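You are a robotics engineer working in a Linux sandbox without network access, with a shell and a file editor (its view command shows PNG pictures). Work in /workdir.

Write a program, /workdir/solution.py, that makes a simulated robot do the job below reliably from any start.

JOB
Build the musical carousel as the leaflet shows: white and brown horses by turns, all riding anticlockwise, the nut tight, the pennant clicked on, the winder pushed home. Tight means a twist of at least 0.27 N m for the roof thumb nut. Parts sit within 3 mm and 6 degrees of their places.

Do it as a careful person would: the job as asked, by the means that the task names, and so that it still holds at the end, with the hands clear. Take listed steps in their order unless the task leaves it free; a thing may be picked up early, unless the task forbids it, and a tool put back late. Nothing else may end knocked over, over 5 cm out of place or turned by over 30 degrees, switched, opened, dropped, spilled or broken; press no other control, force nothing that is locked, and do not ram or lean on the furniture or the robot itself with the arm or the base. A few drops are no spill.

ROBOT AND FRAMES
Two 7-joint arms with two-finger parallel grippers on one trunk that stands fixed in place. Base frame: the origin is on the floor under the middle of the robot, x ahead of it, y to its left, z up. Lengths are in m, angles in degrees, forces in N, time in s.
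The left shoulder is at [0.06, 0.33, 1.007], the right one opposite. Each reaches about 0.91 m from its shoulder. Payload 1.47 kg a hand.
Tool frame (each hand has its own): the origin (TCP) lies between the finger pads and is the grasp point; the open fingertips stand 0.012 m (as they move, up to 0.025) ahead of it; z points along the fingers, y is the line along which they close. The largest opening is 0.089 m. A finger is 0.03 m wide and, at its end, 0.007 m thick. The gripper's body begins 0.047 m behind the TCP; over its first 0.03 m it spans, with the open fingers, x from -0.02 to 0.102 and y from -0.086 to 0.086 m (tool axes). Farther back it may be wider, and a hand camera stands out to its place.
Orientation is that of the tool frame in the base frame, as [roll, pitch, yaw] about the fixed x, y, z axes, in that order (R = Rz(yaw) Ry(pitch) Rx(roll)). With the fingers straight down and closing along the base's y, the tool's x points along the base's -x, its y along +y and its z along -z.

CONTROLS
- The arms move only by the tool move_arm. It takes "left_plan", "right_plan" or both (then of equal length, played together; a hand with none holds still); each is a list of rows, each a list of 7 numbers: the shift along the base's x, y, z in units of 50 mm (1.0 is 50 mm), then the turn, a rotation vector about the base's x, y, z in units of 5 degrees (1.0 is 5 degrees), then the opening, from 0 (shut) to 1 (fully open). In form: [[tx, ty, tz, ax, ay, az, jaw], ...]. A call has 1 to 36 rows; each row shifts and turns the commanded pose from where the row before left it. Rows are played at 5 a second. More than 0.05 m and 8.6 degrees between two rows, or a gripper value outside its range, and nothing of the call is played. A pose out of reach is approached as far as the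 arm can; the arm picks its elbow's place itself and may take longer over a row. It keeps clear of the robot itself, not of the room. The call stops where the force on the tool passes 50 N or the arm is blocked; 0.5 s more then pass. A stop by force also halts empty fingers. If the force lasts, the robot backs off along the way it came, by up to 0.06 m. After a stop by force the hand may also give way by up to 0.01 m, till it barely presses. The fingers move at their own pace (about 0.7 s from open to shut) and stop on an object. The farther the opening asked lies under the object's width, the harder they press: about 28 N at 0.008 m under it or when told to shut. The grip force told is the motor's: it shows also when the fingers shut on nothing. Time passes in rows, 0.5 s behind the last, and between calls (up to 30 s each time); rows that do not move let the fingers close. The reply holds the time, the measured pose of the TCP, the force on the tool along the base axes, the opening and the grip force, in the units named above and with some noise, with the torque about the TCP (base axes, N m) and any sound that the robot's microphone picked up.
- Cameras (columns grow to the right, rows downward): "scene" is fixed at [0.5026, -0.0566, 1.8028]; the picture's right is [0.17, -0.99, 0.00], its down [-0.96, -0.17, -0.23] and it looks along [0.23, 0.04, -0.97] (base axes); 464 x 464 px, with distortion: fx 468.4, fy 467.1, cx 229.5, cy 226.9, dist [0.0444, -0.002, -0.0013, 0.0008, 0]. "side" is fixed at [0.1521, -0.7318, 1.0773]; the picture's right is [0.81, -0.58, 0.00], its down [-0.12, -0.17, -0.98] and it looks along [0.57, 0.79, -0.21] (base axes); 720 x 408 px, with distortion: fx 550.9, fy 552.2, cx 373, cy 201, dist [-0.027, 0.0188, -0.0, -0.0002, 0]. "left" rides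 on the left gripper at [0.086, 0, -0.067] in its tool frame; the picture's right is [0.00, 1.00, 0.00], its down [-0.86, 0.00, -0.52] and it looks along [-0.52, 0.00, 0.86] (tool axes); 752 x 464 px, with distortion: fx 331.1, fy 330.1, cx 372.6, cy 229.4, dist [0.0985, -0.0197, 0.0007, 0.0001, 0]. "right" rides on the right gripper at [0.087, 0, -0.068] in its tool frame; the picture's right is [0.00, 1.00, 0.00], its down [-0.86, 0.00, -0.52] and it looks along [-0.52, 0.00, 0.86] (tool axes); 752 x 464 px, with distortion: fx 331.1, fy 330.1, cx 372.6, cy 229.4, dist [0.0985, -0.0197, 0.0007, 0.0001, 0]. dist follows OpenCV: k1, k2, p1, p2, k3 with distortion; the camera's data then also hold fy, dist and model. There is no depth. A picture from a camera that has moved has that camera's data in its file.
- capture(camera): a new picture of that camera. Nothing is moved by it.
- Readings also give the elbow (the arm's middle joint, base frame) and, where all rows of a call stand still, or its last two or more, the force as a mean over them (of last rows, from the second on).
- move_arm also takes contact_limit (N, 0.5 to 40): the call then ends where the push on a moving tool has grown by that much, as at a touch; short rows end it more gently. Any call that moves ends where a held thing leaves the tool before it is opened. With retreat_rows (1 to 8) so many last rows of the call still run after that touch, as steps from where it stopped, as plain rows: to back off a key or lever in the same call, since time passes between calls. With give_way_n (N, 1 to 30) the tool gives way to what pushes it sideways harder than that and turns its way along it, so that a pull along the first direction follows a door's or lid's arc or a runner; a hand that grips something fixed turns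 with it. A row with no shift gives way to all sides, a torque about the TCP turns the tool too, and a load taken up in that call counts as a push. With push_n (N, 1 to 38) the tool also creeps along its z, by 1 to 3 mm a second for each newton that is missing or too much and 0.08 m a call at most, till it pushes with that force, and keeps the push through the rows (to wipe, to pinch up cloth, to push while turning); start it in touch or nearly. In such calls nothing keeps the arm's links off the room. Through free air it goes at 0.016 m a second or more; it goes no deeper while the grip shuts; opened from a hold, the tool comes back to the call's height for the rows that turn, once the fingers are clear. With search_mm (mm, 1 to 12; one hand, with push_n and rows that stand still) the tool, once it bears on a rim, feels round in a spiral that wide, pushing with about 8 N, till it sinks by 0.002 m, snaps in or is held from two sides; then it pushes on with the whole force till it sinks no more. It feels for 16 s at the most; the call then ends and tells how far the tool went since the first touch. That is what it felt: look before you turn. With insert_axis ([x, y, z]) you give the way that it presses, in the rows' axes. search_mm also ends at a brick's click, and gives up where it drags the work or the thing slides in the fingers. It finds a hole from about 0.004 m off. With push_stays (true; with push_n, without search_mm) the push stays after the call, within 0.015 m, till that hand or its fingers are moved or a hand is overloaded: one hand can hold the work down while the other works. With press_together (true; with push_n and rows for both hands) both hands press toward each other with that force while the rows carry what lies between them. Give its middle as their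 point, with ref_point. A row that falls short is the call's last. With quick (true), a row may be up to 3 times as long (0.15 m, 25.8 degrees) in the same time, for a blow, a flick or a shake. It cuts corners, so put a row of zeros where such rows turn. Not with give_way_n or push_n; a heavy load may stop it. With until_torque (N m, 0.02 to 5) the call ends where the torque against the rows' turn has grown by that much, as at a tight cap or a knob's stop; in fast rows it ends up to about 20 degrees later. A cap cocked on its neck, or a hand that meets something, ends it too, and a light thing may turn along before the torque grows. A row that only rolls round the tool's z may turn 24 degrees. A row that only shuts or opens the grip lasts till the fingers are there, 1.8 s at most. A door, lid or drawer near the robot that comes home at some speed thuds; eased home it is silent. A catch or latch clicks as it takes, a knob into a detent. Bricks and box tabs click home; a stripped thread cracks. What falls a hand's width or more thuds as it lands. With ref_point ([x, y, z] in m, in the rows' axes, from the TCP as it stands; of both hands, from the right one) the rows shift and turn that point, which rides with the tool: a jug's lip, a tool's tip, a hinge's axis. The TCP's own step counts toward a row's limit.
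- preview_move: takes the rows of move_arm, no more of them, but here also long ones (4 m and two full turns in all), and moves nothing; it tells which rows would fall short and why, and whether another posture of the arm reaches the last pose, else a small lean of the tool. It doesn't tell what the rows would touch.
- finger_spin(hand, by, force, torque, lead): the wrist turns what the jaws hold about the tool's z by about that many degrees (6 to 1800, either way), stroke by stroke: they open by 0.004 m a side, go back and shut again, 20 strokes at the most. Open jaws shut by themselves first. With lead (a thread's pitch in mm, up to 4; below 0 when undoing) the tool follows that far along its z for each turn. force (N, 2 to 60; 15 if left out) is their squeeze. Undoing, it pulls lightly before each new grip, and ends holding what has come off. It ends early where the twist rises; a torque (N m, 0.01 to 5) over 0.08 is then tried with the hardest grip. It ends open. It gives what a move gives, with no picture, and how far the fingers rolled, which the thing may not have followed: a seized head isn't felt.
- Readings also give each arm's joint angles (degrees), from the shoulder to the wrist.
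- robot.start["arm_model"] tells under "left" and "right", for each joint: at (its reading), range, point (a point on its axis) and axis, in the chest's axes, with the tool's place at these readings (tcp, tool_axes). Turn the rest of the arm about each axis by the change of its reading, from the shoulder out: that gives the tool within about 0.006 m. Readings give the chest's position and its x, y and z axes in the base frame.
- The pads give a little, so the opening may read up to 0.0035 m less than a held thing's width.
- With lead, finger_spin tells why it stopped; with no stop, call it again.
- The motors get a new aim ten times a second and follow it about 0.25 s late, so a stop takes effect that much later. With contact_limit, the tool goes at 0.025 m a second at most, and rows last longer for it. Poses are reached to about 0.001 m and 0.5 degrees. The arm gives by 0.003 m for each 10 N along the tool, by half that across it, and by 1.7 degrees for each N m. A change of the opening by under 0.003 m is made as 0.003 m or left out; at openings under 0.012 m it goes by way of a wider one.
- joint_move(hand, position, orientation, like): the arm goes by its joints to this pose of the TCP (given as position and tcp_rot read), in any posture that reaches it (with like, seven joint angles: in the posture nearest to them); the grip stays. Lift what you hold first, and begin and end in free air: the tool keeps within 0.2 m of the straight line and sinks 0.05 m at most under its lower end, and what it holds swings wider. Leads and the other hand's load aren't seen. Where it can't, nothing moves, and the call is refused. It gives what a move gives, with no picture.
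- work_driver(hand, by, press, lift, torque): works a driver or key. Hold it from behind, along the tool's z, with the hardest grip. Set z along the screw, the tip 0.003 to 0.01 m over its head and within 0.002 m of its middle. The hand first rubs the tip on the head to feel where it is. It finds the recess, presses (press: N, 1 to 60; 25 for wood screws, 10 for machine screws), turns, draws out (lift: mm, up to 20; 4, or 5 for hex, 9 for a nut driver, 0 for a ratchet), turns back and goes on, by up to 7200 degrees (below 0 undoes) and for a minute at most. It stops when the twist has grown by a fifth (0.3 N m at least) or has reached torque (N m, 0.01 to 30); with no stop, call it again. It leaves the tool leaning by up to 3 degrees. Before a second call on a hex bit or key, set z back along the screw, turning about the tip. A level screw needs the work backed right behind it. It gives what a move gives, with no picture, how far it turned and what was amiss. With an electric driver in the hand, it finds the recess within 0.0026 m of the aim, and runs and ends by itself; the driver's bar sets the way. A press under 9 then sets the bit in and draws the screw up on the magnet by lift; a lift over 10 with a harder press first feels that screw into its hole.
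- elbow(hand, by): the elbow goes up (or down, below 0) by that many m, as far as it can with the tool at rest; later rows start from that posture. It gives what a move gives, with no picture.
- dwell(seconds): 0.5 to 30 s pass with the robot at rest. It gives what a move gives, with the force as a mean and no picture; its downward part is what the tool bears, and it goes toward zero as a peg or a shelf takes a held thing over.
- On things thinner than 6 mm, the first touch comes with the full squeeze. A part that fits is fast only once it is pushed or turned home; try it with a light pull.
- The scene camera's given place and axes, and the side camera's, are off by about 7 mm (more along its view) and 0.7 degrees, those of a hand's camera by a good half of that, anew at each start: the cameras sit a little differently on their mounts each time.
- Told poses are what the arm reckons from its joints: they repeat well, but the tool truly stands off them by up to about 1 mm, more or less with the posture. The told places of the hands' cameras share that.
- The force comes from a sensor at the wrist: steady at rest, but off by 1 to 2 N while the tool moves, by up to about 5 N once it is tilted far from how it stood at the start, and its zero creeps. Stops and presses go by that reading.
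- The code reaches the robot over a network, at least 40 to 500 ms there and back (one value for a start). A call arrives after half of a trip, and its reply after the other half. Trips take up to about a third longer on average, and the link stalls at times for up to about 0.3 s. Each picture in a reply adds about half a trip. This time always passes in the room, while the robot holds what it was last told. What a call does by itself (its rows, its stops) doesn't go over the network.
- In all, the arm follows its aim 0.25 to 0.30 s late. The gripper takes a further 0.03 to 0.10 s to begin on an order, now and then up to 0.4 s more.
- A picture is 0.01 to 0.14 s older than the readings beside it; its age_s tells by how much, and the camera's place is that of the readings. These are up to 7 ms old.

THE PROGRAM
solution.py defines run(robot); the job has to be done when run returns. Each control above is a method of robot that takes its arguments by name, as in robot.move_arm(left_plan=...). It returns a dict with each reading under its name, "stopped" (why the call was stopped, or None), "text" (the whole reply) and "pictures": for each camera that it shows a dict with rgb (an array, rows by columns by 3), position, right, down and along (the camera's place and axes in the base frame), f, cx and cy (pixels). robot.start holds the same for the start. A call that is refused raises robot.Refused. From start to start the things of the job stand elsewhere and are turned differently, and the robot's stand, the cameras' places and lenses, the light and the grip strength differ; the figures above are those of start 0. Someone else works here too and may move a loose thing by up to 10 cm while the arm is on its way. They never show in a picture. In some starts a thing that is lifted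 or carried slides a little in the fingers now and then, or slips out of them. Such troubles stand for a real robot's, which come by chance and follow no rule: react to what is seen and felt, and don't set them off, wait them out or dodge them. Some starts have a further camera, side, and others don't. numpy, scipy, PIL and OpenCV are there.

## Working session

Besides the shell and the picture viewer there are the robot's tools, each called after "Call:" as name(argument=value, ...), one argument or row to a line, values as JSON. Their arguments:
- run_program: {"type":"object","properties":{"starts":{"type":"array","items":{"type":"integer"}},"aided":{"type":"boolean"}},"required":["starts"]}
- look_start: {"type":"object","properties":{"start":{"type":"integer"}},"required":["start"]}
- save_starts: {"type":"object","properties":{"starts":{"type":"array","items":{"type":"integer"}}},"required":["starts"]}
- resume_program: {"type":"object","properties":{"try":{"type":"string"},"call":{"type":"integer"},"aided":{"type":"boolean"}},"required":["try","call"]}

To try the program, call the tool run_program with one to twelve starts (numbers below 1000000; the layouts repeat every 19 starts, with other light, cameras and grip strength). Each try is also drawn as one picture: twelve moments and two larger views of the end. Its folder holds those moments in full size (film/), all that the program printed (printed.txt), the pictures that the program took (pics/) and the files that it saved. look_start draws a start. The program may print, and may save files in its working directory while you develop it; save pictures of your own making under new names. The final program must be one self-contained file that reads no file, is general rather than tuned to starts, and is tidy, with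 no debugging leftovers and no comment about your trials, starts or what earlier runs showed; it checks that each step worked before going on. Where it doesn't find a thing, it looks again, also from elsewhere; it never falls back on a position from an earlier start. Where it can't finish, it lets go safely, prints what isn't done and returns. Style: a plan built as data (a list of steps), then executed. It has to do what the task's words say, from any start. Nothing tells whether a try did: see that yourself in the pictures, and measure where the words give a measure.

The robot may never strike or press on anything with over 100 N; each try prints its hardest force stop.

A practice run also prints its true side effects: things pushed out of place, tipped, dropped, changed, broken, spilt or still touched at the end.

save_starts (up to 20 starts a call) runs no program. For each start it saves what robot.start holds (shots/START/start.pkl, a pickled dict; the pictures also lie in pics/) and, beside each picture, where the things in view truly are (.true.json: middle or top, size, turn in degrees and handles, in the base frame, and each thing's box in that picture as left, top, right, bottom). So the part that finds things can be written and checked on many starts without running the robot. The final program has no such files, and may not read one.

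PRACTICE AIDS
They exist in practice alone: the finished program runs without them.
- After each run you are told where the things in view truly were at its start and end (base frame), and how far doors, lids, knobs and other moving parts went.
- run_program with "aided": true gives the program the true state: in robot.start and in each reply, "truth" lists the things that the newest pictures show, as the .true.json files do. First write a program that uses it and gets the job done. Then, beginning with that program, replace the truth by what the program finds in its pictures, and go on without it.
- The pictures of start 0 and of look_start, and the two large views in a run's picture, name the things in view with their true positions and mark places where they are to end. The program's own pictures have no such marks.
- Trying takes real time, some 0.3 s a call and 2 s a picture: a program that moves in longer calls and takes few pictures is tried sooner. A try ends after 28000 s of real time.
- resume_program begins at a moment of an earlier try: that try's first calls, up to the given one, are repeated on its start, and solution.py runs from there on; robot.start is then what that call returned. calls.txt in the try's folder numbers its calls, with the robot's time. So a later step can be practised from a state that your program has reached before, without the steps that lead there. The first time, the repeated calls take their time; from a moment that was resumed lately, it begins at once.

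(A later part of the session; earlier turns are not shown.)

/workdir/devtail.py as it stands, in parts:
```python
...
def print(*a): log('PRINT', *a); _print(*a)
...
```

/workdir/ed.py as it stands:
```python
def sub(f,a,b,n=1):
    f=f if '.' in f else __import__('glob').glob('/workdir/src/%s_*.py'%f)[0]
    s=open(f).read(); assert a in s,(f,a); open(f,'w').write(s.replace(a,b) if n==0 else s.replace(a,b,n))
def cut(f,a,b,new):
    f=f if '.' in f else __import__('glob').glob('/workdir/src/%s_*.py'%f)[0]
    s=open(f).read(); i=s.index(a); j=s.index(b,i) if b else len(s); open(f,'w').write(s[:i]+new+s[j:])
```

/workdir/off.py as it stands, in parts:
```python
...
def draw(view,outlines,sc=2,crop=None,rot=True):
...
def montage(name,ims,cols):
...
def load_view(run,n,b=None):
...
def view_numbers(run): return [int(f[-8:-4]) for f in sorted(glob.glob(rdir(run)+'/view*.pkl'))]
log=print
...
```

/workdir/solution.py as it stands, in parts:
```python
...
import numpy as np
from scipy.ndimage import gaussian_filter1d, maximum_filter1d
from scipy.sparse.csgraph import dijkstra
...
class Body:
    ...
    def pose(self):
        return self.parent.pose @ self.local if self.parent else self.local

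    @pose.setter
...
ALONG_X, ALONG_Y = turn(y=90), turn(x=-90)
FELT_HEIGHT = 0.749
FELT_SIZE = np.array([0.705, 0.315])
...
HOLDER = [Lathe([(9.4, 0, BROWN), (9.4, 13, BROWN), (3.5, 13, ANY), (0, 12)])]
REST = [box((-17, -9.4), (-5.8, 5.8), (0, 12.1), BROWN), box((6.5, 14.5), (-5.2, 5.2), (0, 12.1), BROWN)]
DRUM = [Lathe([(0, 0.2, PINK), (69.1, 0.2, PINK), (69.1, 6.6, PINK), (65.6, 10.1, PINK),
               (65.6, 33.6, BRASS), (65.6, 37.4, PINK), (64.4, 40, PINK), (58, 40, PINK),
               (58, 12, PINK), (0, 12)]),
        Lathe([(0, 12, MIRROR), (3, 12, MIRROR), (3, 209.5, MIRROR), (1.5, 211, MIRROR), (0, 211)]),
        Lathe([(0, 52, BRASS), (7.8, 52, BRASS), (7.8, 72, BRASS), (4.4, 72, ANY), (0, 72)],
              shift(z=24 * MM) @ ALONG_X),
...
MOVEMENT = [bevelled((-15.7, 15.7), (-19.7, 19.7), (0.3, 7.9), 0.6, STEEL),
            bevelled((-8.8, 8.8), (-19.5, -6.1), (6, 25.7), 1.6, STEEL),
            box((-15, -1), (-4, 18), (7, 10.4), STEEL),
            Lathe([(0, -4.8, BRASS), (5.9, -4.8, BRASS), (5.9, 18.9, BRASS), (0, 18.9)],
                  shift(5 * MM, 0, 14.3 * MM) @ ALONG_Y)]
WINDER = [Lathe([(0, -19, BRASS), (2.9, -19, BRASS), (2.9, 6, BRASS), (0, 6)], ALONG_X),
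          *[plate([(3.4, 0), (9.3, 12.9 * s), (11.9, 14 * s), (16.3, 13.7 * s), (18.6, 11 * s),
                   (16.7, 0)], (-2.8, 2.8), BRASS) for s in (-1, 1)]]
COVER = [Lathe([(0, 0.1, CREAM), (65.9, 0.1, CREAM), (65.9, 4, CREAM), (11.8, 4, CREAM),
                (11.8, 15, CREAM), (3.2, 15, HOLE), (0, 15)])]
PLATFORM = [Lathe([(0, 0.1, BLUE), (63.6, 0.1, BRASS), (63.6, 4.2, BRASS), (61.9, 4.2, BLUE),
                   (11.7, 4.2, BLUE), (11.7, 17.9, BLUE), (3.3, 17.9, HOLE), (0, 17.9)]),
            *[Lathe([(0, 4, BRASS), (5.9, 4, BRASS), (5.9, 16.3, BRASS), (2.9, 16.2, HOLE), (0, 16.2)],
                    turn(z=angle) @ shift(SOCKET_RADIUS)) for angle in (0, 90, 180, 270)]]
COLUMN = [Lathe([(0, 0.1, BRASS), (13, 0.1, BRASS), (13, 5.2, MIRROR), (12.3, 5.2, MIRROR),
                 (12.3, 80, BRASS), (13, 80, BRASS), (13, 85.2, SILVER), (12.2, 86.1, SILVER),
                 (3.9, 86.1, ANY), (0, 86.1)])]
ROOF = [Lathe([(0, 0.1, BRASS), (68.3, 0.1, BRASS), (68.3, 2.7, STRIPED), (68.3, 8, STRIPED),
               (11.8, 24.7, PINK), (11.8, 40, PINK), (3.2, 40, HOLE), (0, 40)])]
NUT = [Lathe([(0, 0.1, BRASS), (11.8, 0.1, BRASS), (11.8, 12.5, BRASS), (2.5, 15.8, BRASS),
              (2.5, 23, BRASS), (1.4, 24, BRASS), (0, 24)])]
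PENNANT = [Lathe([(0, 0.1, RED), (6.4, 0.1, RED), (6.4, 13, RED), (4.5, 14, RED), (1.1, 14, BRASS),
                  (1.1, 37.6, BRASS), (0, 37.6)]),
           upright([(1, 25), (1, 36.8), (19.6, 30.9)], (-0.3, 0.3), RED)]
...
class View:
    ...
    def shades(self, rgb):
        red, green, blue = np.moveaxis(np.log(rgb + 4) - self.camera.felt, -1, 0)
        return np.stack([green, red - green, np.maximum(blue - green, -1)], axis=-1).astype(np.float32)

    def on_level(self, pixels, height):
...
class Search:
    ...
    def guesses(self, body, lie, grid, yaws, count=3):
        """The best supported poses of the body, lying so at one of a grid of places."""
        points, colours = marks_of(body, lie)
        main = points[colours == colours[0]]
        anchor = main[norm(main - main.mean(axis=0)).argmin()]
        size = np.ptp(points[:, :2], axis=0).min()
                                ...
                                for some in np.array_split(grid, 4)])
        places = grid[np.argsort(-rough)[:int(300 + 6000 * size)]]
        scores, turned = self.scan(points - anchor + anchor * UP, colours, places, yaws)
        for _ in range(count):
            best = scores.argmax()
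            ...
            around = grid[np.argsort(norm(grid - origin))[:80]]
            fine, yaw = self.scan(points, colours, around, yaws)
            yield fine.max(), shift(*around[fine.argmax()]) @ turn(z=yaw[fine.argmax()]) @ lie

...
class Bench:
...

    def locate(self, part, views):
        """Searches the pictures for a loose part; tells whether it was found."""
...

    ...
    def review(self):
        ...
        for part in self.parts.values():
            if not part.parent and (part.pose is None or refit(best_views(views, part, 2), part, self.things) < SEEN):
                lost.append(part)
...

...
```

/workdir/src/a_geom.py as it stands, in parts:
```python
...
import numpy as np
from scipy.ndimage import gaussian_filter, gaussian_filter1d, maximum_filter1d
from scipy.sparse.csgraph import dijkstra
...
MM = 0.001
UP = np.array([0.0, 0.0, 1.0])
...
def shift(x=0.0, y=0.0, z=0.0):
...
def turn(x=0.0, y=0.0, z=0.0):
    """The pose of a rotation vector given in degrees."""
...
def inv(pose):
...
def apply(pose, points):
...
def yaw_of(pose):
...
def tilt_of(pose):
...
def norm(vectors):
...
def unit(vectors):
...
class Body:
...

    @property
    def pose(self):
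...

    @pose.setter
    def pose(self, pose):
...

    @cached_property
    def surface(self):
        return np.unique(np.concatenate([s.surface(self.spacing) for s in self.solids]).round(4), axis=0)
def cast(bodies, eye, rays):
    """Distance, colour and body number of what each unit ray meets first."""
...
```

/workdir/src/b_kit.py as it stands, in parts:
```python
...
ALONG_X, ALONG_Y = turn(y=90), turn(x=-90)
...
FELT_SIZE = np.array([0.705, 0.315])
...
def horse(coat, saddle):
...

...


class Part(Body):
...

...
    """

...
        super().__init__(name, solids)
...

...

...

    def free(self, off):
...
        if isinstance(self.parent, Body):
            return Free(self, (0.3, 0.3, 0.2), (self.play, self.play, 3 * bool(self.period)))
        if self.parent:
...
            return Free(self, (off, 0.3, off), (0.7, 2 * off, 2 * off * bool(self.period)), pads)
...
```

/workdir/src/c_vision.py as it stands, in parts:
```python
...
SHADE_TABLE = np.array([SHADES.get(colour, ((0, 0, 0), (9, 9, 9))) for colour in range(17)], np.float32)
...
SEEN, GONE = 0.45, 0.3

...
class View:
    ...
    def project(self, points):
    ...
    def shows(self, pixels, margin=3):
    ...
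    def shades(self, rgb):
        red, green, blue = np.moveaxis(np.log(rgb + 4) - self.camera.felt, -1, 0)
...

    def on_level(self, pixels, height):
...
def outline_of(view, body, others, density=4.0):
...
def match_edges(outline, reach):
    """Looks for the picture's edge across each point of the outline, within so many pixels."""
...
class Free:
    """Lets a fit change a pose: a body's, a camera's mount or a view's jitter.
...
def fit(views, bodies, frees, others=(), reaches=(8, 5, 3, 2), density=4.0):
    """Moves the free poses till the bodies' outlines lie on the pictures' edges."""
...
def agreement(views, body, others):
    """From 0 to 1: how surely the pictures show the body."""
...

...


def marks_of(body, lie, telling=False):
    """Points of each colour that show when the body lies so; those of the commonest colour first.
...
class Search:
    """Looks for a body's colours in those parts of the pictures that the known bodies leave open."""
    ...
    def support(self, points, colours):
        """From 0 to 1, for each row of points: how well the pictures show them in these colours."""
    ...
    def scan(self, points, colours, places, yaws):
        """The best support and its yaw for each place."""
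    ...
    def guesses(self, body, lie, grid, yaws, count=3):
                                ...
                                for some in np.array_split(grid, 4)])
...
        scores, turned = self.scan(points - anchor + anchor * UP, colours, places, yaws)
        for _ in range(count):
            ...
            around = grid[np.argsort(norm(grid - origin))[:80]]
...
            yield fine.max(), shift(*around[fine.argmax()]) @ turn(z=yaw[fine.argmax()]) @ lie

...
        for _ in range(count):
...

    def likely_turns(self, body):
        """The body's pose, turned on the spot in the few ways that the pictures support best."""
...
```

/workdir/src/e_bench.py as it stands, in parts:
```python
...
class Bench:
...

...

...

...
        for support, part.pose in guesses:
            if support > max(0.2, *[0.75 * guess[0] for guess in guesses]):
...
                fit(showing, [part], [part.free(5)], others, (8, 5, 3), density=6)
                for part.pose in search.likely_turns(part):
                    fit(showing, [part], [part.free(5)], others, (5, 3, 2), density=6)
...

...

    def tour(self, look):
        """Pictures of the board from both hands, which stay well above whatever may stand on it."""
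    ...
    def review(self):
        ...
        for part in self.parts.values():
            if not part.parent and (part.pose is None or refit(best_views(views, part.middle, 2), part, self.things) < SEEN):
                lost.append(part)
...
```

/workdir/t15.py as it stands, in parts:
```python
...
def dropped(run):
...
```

View /workdir/v/a.png

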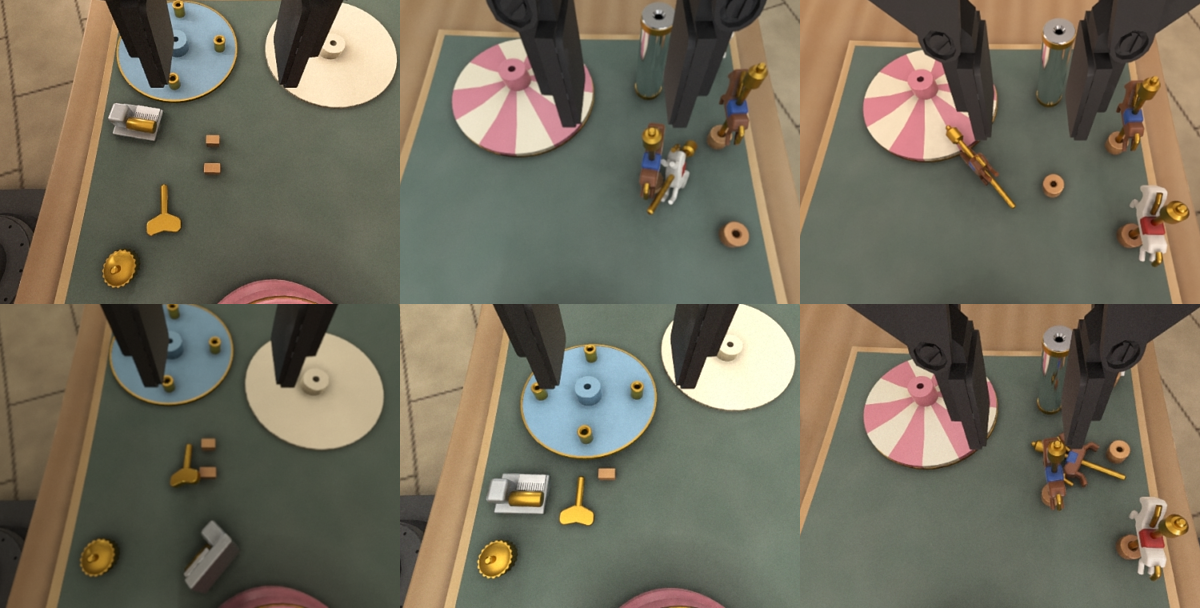

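```bash
cd /workdir && python - <<'E'
from ed import *
# --- geometry
sub('a','''        return self.parent.pose @ self.local if self.parent else self.local
''','''        """Its pose in the base frame, or None while it is not found."""
        if not self.parent:
            return self.local
        carrier = self.parent.pose
        return None if carrier is None else carrier @ self.local
''')
sub('a','''    @cached_property
    def surface(self):''','''    @property
    def middle(self):
        return apply(self.pose, self.surface.mean(axis=0))

    @cached_property
    def surface(self):''')
cut('b','class Part(Body):',None,'''def across(width, point, frame=np.eye(4), headings=range(0, 360, 5)):
    """A place to hold a part by: its width there (mm), and frames at the point whose y axes span it."""
    return width * MM, np.array([shift(*np.array(point) * MM) @ frame @ turn(z=heading) for heading in headings])


class Part(Body):
    """A part that looks the same every `period` degrees (0: round), and may lean by `play` degrees in its seat.

    It comes on a `stand`, which has it `raised` so high; `home` is its pose there.  Once it has
    `fallen`, it may lie tipped by up to `tips` degrees, and is taken by one of its `holds`.
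    """

    def __init__(self, name, solids, holds=(), period=360, play=0.5, tips=45, stand=None, raised=0.0):
        super().__init__(name, solids)
        self.holds, self.period, self.play, self.tips = holds, period, play, tips
        self.stand, self.raised = stand, raised
        self.home, self.fallen, self.wheeled = None, False, 0

    def resting(self, lie):
        """The turned pose, with the part's middle over the origin and its lowest point level with it."""
        points = apply(lie, self.surface)
        return shift(*-points.mean(axis=0)[:2], -points[:, 2].min()) @ lie

    def lies(self):
        """The ways in which it may lie after a fall, at even steps."""
        for tilt in np.arange(0, self.tips + 1, 22.5):
            count = max(1, round(4 * np.sin(np.radians(tilt))) * self.period // 90)
            for heading in np.arange(count) * self.period / count:
                yield self.resting(turn(y=tilt) @ turn(z=heading))

    def free(self, off):
        """Its freedom in a fit, some `off` mm from where it is thought: seated, held, fallen or standing."""
        if isinstance(self.parent, Body):
            return Free(self, (0.3, 0.3, 0.2), (self.play, self.play, 3 * bool(self.period)))
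        if self.parent:
            pads, axis = inv(self.local) @ shift(z=10 * MM), self.local[:3, 2]
            pads = pads @ turn(y=np.degrees(np.arctan2(axis[0], axis[2])))
            return Free(self, (off, 0.3, off), (0.7, 2 * off, 2 * off * bool(self.period)), pads)
        if self.fallen:
            turns = 2 * off * np.array([1, 1, bool(self.period)])
            return Free(self, off / 2, turns, shift(*self.surface.mean(axis=0)))
        lean = 2 * bool(self.stand)
        return Free(self, (off, off, off / 10), (lean, lean, 2 * off * bool(self.period)))


def kit():
    """The parts by name, the easiest to see first."""
    by_pole = [across(11.8, (0, 0, 85)), across(4.9, (0, 0, 24)), across(4.9, (0, 0, 8))]
    by_sides = [across(39.4, (0, 0, 7), headings=(0, 180)), across(31.4, (0, 0, 4), headings=(90, 270))]
    by_wings = [across(28, (14, 0, 0), headings=(0, 180)), across(5.8, (-5, 0, 0), ALONG_X)]
    parts = [Part("drum", DRUM, tips=0),
             Part("cover", COVER, [across(23.5, (0, 0, 10))], period=0),
             Part("platform", PLATFORM, [across(23.5, (0, 0, 12))], period=90, play=2),
             Part("roof", ROOF, [across(23.5, (0, 0, 33))], period=60, play=1),
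             Part("column", COLUMN, [across(25.5, (0, 0, z)) for z in (65, 43, 20)], period=0, tips=113),
             Part("movement", MOVEMENT, by_sides, tips=180),
             *[Part(f"{which} {coat} horse", horse(*colours), by_pole, play=3, tips=135, stand=HOLDER)
               for coat, colours in (("white", (WHITE, RED)), ("brown", (BROWN, NAVY))) for which in ("first", "second")],
             Part("winder", WINDER, by_wings, play=2, tips=90, stand=REST, raised=15 * MM),
             Part("nut", NUT, [across(23.5, (0, 0, 6))], period=0, tips=158),
             Part("pennant", PENNANT, [across(12.8, (0, 0, 6))], tips=135)]
    return {part.name: part for part in parts}
''')
# --- vision
sub('c','''        return np.stack([green, red - green, np.maximum(blue - green, -1)], axis=-1).astype(np.float32)
''','''        shades = np.stack([green, red - green, np.maximum(blue - green, -1)], axis=-1).astype(np.float32)
        shades[(rgb[..., 0] > 250) & (rgb[..., 1] > 235) & (rgb[..., 2] > 190)] = GLARE
        return shades
''')
sub('c','SEEN, GONE = 0.45, 0.3','GLARE = (0.6, 0.15, 0.02)\nSEEN, GONE = 0.45, 0.3')
cut('c','def best_views','def marks_of','''def best_views(views, point, count=4):
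    """The views that show the point from nearest."""
    return sorted(views, key=lambda view: norm(view.eye - point) - view.shows(view.project(point), 20))[:count]


''')
sub('c','''        places = grid[np.argsort(-rough)[:int(300 + 6000 * size)]]
''','''        places = grid[np.argsort(-rough)[:min(int(300 + 6000 * size), 20 + (rough > 0.4 * rough.max()).sum())]]
''')
sub('c','''            fine, yaw = self.scan(points, colours, around, yaws)
''','''            fine, yaw = self.scan(points, colours, around, yaws if count > 1 else turned[best] + np.arange(-5, 6, 5))
''')
sub('c','''    def likely_turns(self, body):''','''    def spots(self, body, grid, count=2):
        """The places of a grid over which most of the body's colours are to be seen."""
        size, amount = np.ptp(body.surface, axis=0).max() / norm(grid[0, 1, :2] - grid[0, 0, :2]), 0
        for colour in np.unique(marks_of(body, np.eye(4))[1]):
            shown = np.max([[self.support(row[:, None] + height * UP, [colour]) for row in grid]
                            for height in (0.005, 0.012, 0.02, 0.03)], axis=0)
            amount += np.sqrt(gaussian_filter(shown ** 3, size / 6))
        for _ in range(count):
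            best = np.unravel_index(amount.argmax(), amount.shape)
            amount[norm(grid - grid[best]) < 0.06] = 0
            yield grid[best]

    def likely_turns(self, body):''')
sub('a','import gaussian_filter1d,','import gaussian_filter, gaussian_filter1d,')
cut('e','    def locate(self, part, views):','    def tour(','''    def felt_grid(self, beyond, spacing=2.5 * MM):
        x, y = np.meshgrid(*[np.arange(-half, half, spacing) for half in FELT_SIZE / 2 + beyond])
        return apply(self.board.pose, np.stack([x, y, 0 * x], axis=-1)) * [1, 1, 0] + FELT_HEIGHT * UP

    def ground(self, places):
        """The places, moved up or down onto whatever lies there."""
        eye = apply(self.board.pose, 10 * UP)
        rays = unit(places.reshape(-1, 3) - eye)
        depth = np.minimum(cast(self.things, eye, rays)[0], (TABLE_HEIGHT - eye[2]) / rays[:, 2])
        return (eye + depth[:, None] * rays).reshape(places.shape)

    def standing(self, part, views, others):
        """Poses in which the part may stand upright, each with its agreement."""
        search, part.fallen = Search(views, others[1:] + [self.leaflet]), False
        yaws = yaw_of(self.board.pose) + np.arange(0, max(part.period, 1), 15.0)
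        guesses = list(search.guesses(part, shift(z=part.raised), self.felt_grid(0.03), yaws))
        for support, part.pose in guesses:
            if support > max(0.2, *[0.75 * guess[0] for guess in guesses]):
                showing = best_views(views, part.middle)
                if np.ptp(part.surface[:, 0]) > 0.1:
                    fit(showing, [part], [part.free(10)], others, (16, 11), density=6)
                fit(showing, [part], [part.free(5)], others, (8, 5, 3), density=6)
                for part.pose in search.likely_turns(part):
                    fit(showing, [part], [part.free(5)], others, (5, 3, 2), density=6)
                    yield agreement(showing, part, others), part.pose, False

    def lying(self, part, views, others):
        """Poses in which the part may lie after a fall, each with its agreement, less a little doubt."""
        places, part.fallen = self.ground(self.felt_grid(0.08)), True
        x, y = np.meshgrid(*[np.arange(-0.05, 0.05, 2.5 * MM)] * 2)
        for spot in Search(views, others[1:] + [self.leaflet]).spots(part, places):
            showing = best_views(views, spot)
            search, around = Search(showing, others[1:] + [self.leaflet]), spot + np.stack([x, y, 0 * x], axis=-1)
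            drops = {0, round(spot[2] - FELT_HEIGHT, 2)}
            guesses = [guess for drop in drops for lie in part.lies()
                       for guess in search.guesses(part, lie, around - drop * UP, np.arange(0, 360.0, 15), count=1)]
            for support, part.pose in sorted(guesses, key=lambda guess: -guess[0])[:20]:
                if support > 0.2:
                    fit(showing, [part], [part.free(8)], others, (8, 6, 4), density=6)
                    fit(showing, [part], [part.free(4)], others, (4, 3, 2))
                    yield agreement(showing, part, others) - 0.05, part.pose, True

    def locate(self, part, views, *searches):
        """Searches the pictures for a loose part, upright and in further ways; tells whether it was found."""
        found = [(SEEN, None, False)]
        for search in (self.standing, *searches):
            part.pose = None
            found += search(part, views, self.things)
        log("LOCATE", part.name, *["%.2f/%d" % (s, tilt_of(p)) for s, p, _ in sorted(found[1:], key=lambda f: -f[0])[:7]])
        _, part.pose, part.fallen = max(found, key=lambda each: each[0])
        return part.pose is not None

''')
sub('e','best_views(views, part, 2)','best_views(views, part.middle, 2)')
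sub('b','FELT_HEIGHT = 0.749','TABLE_HEIGHT, FELT_HEIGHT = 0.742, 0.749')
E
cat > t16.py <<'E'
from t15 import *
import off
for run in sys.argv[1:]:
    run,*only=run.split(':')
    b,vs,T=dropped(run)
    if run=='33.5':
        b=load_view(run,61).bench; vs=[load_view(run,n,b) for n in view_numbers(run)[-10:]]; b.parts['movement'].parent=None; b.parts['movement'].pose=None
    for n,p in b.parts.items():
        if p.pose is None and (not only or only[0] in n):
            t=time.time(); ok=b.locate(p,vs,b.lying)
            if not ok: print('   ',run,n,'NONE'); continue
            c=apply(p.pose,(p.surface.min(0)+p.surface.max(0))/2); x=min([x for x in T if x['name'].endswith(n.split()[-1])],key=lambda x:norm(c-x['centre']))
            print('   ',run,n,'%.0fs'%(time.time()-t),p.fallen,'off',((c-x['centre'])*1000).round(1),'tilt %.0f/%d'%(tilt_of(p.pose),x['tilt']),'yaw %.0f/%d'%(np.degrees(np.arctan2(p.pose[1,0],p.pose[0,0])),x['yaw']),'low %.1f'%(apply(p.pose,p.surface)[:,2].min()*1000-749),flush=True)
    if not only: pickle.dump({n:(p.pose,p.fallen) for n,p in b.parts.items()},open('v/dr%s.pkl'%run,'wb'))
E
(timeout 550 python t16.py 34.24 34.25 34.26 > /tmp/a.txt 2>&1 & timeout 550 python t16.py 33.5 34.30 34.31 34.32 > /tmp/b.txt 2>&1; wait); cat /tmp/a.txt /tmp/b.txt | sed 's/LOCATE [a-z ]*//' | paste - - | cut -c1-200
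```

```text
0.75/6 0.19/132 0.11/134 0.10/131 0.10/134 0.09/45 0.08/132	    34.24 second brown horse 81s False off [ 0.7  0.2 -0.1] tilt 6/6 yaw -82/-82 low 0.2
0.62/0 0.62/0 0.43/32 0.41/33 0.31/0 0.28/46 0.28/82	    34.24 winder 11s True off [ 0.2  0.8 -0. ] tilt 0/0 yaw -84/-84 low 0.1
0.77/0 0.72/177 0.71/2 0.71/2 0.50/51 0.41/41 0.35/113	    34.24 nut 4s False off [ 0.3 -0.   0.2] tilt 0/0 yaw -90/-90 low 0.2
0.64/89 0.63/88 0.63/87 0.62/83 0.48/79 0.33/47 0.28/81	    34.24 pennant 18s True off [ 0.4 -0.6  0.2] tilt 89/90 yaw -172/-175 low 0.1
0.69/0 0.19/92 0.19/66 0.16/2 0.15/94 0.14/22 0.13/67	    34.25 column 5s False off [-1.3  0.  -0.6] tilt 0/0 yaw -90/-90 low -0.6
0.73/0 0.68/0 0.68/1 0.68/1 0.52/8 0.50/0 0.41/112	    34.25 movement 47s False off [-0.1 -0.  -0.4] tilt 0/0 yaw -92/-91 low -0.1
0.56/89 0.56/89 0.56/89 0.49/0 0.38/0 0.29/89 0.28/98	    34.25 second white horse 29s True off [-1.2  0.2 -0.7] tilt 90/90 yaw -117/-117 low -0.8
0.85/0 0.83/178 0.82/1 0.78/2 0.77/2 0.68/101 0.47/41	    34.25 nut 4s False off [ 0.   0.3 -0.5] tilt 0/0 yaw -90/-92 low -0.4
0.66/88 0.64/89 0.63/89 0.62/89 0.46/89 0.41/89 0.40/36	    34.25 pennant 26s True off [-1.3 -0.4 -1.1] tilt 89/90 yaw -175/180 low -1.4
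0.62/0 0.31/0 0.18/55 0.17/43 0.17/25 0.16/92 0.16/67	    34.26 column 5s False off [-0.7  0.6  0.5] tilt 0/0 yaw -90/-91 low 0.5
0.53/112 0.52/112 0.30/108 0.29/114 0.29/114 0.28/111 0.28/111	    34.26 second white horse 30s True off [0.1 0.2 1.4] tilt 113/114 yaw 99/99 low 0.3
0.55/0 0.55/0 0.55/0 0.55/0 0.55/0 0.50/8 0.31/98	    34.26 winder 10s True off [ 0.5  0.4 -0.2] tilt 0/180 yaw 96/97 low -0.1
0.79/0 0.79/0 0.79/0 0.79/2 0.78/1 0.77/178 0.75/1	    34.26 nut 4s False off [ 0.4 -0.3  0.2] tilt 0/0 yaw -90/-90 low 0.3
0.70/0 0.70/0 0.66/0 0.66/0 0.54/3 0.52/3 0.50/0	    34.26 pennant 17s False off [ 0.4  0.2 -0.1] tilt 0/0 yaw -89/-92 low 0.1
0.52/142 0.47/132 0.42/140 0.41/155 0.41/146 0.38/86 0.38/143	    33.5 movement 56s True off [-110.3  213.    -2.8] tilt 143/112 yaw -162/86 low -4.1
0.68/0 0.63/1 0.56/10 0.51/8 0.40/129 0.38/34 0.36/13	    34.30 movement 48s False off [-0.1  0.4 -1. ] tilt 0/0 yaw -115/-115 low -0.7
0.60/75 0.60/75 0.52/74 0.49/74 0.44/75 0.44/75 0.38/75	    34.30 second brown horse 49s True off [-0.4 -0.2  0.5] tilt 75/75 yaw -46/-49 low -1.0
0.61/0 0.61/0 0.61/1 0.61/1 0.61/0 0.61/0 0.61/0	    34.30 winder 12s True off [ 0.1  1.1 -0.3] tilt 1/180 yaw 102/102 low -0.3
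0.76/0 0.76/0 0.76/0 0.70/0 0.68/1 0.45/8 0.36/93	    34.30 pennant 13s False off [-0.3  0.1 -0.2] tilt 0/0 yaw -87/-91 low 0.0
0.84/0 0.80/0 0.24/5 0.21/16 0.07/43 0.07/18 0.02/46	    34.31 cover 4s False off [-0.   0.   0.7] tilt 0/0 yaw -90/-90 low 0.2
0.46/115 0.46/115 0.46/116 0.45/116 0.41/136 0.38/117 0.37/77	    34.31 movement 42s True off [ 1.2 -0.   0.2] tilt 116/111 yaw -46/-44 low 0.1
0.59/89 0.59/89 0.56/87 0.50/96 0.44/88 0.35/101 0.35/113	    34.31 first white horse 49s True off [ 1.1  0.6 -0.3] tilt 90/90 yaw -117/-117 low -0.6
0.44/34 0.44/35 0.44/34 0.44/34 0.44/35 0.44/36 0.44/35	    34.31 winder NONE
0.72/0 0.72/0 0.66/177 0.66/4 0.48/15 0.42/33 0.41/54	    34.31 nut 4s False off [ 0.7 -0.3  0.3] tilt 0/0 yaw -90/-90 low 0.4
0.72/0 0.72/0 0.72/0 0.57/0 0.55/1 0.54/0 0.53/0	    34.31 pennant 19s False off [ 0.8  0.8 -0.3] tilt 0/0 yaw -92/-93 low -0.0
0.76/6 0.76/6 0.51/0 0.31/7 0.19/17 0.12/0 0.12/0	    34.32 platform 7s True off [-0.1  0.6 -0.2] tilt 6/6 yaw 90/-90 low -0.0
0.69/0 0.21/90 0.15/44 0.15/68 0.14/0 0.13/20 0.12/110	    34.32 column 5s False off [-0.7 -0.2  0.3] tilt 0/0 yaw -90/-90 low 0.3
0.67/0 0.62/1 0.41/147 0.38/14 0.37/29 0.37/15 0.35/35	    34.32 movement 49s False off [-0.5 -0.  -0. ] tilt 0/0 yaw -93/-92 low 0.3
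0.52/90 0.52/90 0.52/90 0.52/90 0.52/90 0.52/90 0.52/90	    34.32 second white horse 39s True off [0.1 0.3 0.1] tilt 90/90 yaw -117/-117 low -0.2
0.54/2 0.54/1 0.54/2 0.54/2 0.54/2 0.32/35 0.29/61	    34.32 winder 13s True off [-0.4  0.2 -0.5] tilt 2/0 yaw -92/-93 low -1.0
0.79/0 0.79/0 0.75/0 0.75/0 0.68/0 0.61/0 0.60/0	    34.32 pennant 15s False off [0.1 0.5 0.1] tilt 0/0 yaw -94/-93 low 0.3
```

```bash
cd /workdir; python - <<'E'
from t15 import *
ims=[]
for run,c in (('33.5',(0.597,0.133,0.762)),('34.31',(0.66,0.108,0.762))):
    if run=='33.5':
        b=load_view(run,61).bench; vs=[load_view(run,n,b) for n in view_numbers(run)[-10:]]
    else: b,vs,T=dropped(run)
    p=b.parts['movement']; p.parent=None; p.pose=None; others=b.things; p.fallen=True
    sh=best_views(vs,np.array(c)); R=[]
    for yaw in ((86-180,86) if run=='33.5' else (-44,136)):
      for lie in (turn(y=112),turn(y=-112),turn(x=112),turn(x=-112)):
        p.pose=shift(*c)@turn(z=yaw)@lie@shift(z=-0.013)
        fit(sh,[p],[p.free(3)],others,(5,3,2)); R.append((agreement(sh,p,others),p.pose))
    s,p.pose=max(R,key=lambda r:r[0]); print(run,s,p.pose[2,:3],apply(p.pose,p.surface)[:,2].min())
    for v in sh:
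        px=v.project(np.array(c)); o=outline_of(v,p,others,2.5); match_edges(o,2)
        ims.append(draw(v,[o],3.2,(px[0]-45,px[1]-45,px[0]+45,px[1]+45)))
montage('a',ims,4)
E
```

```text
33.5 0.4294247512088349 [ 0.92  0.   -0.39] 0.7485045411504165
34.31 0.49035680114742086 [-0.91  0.02 -0.42] 0.7491974465572193
```

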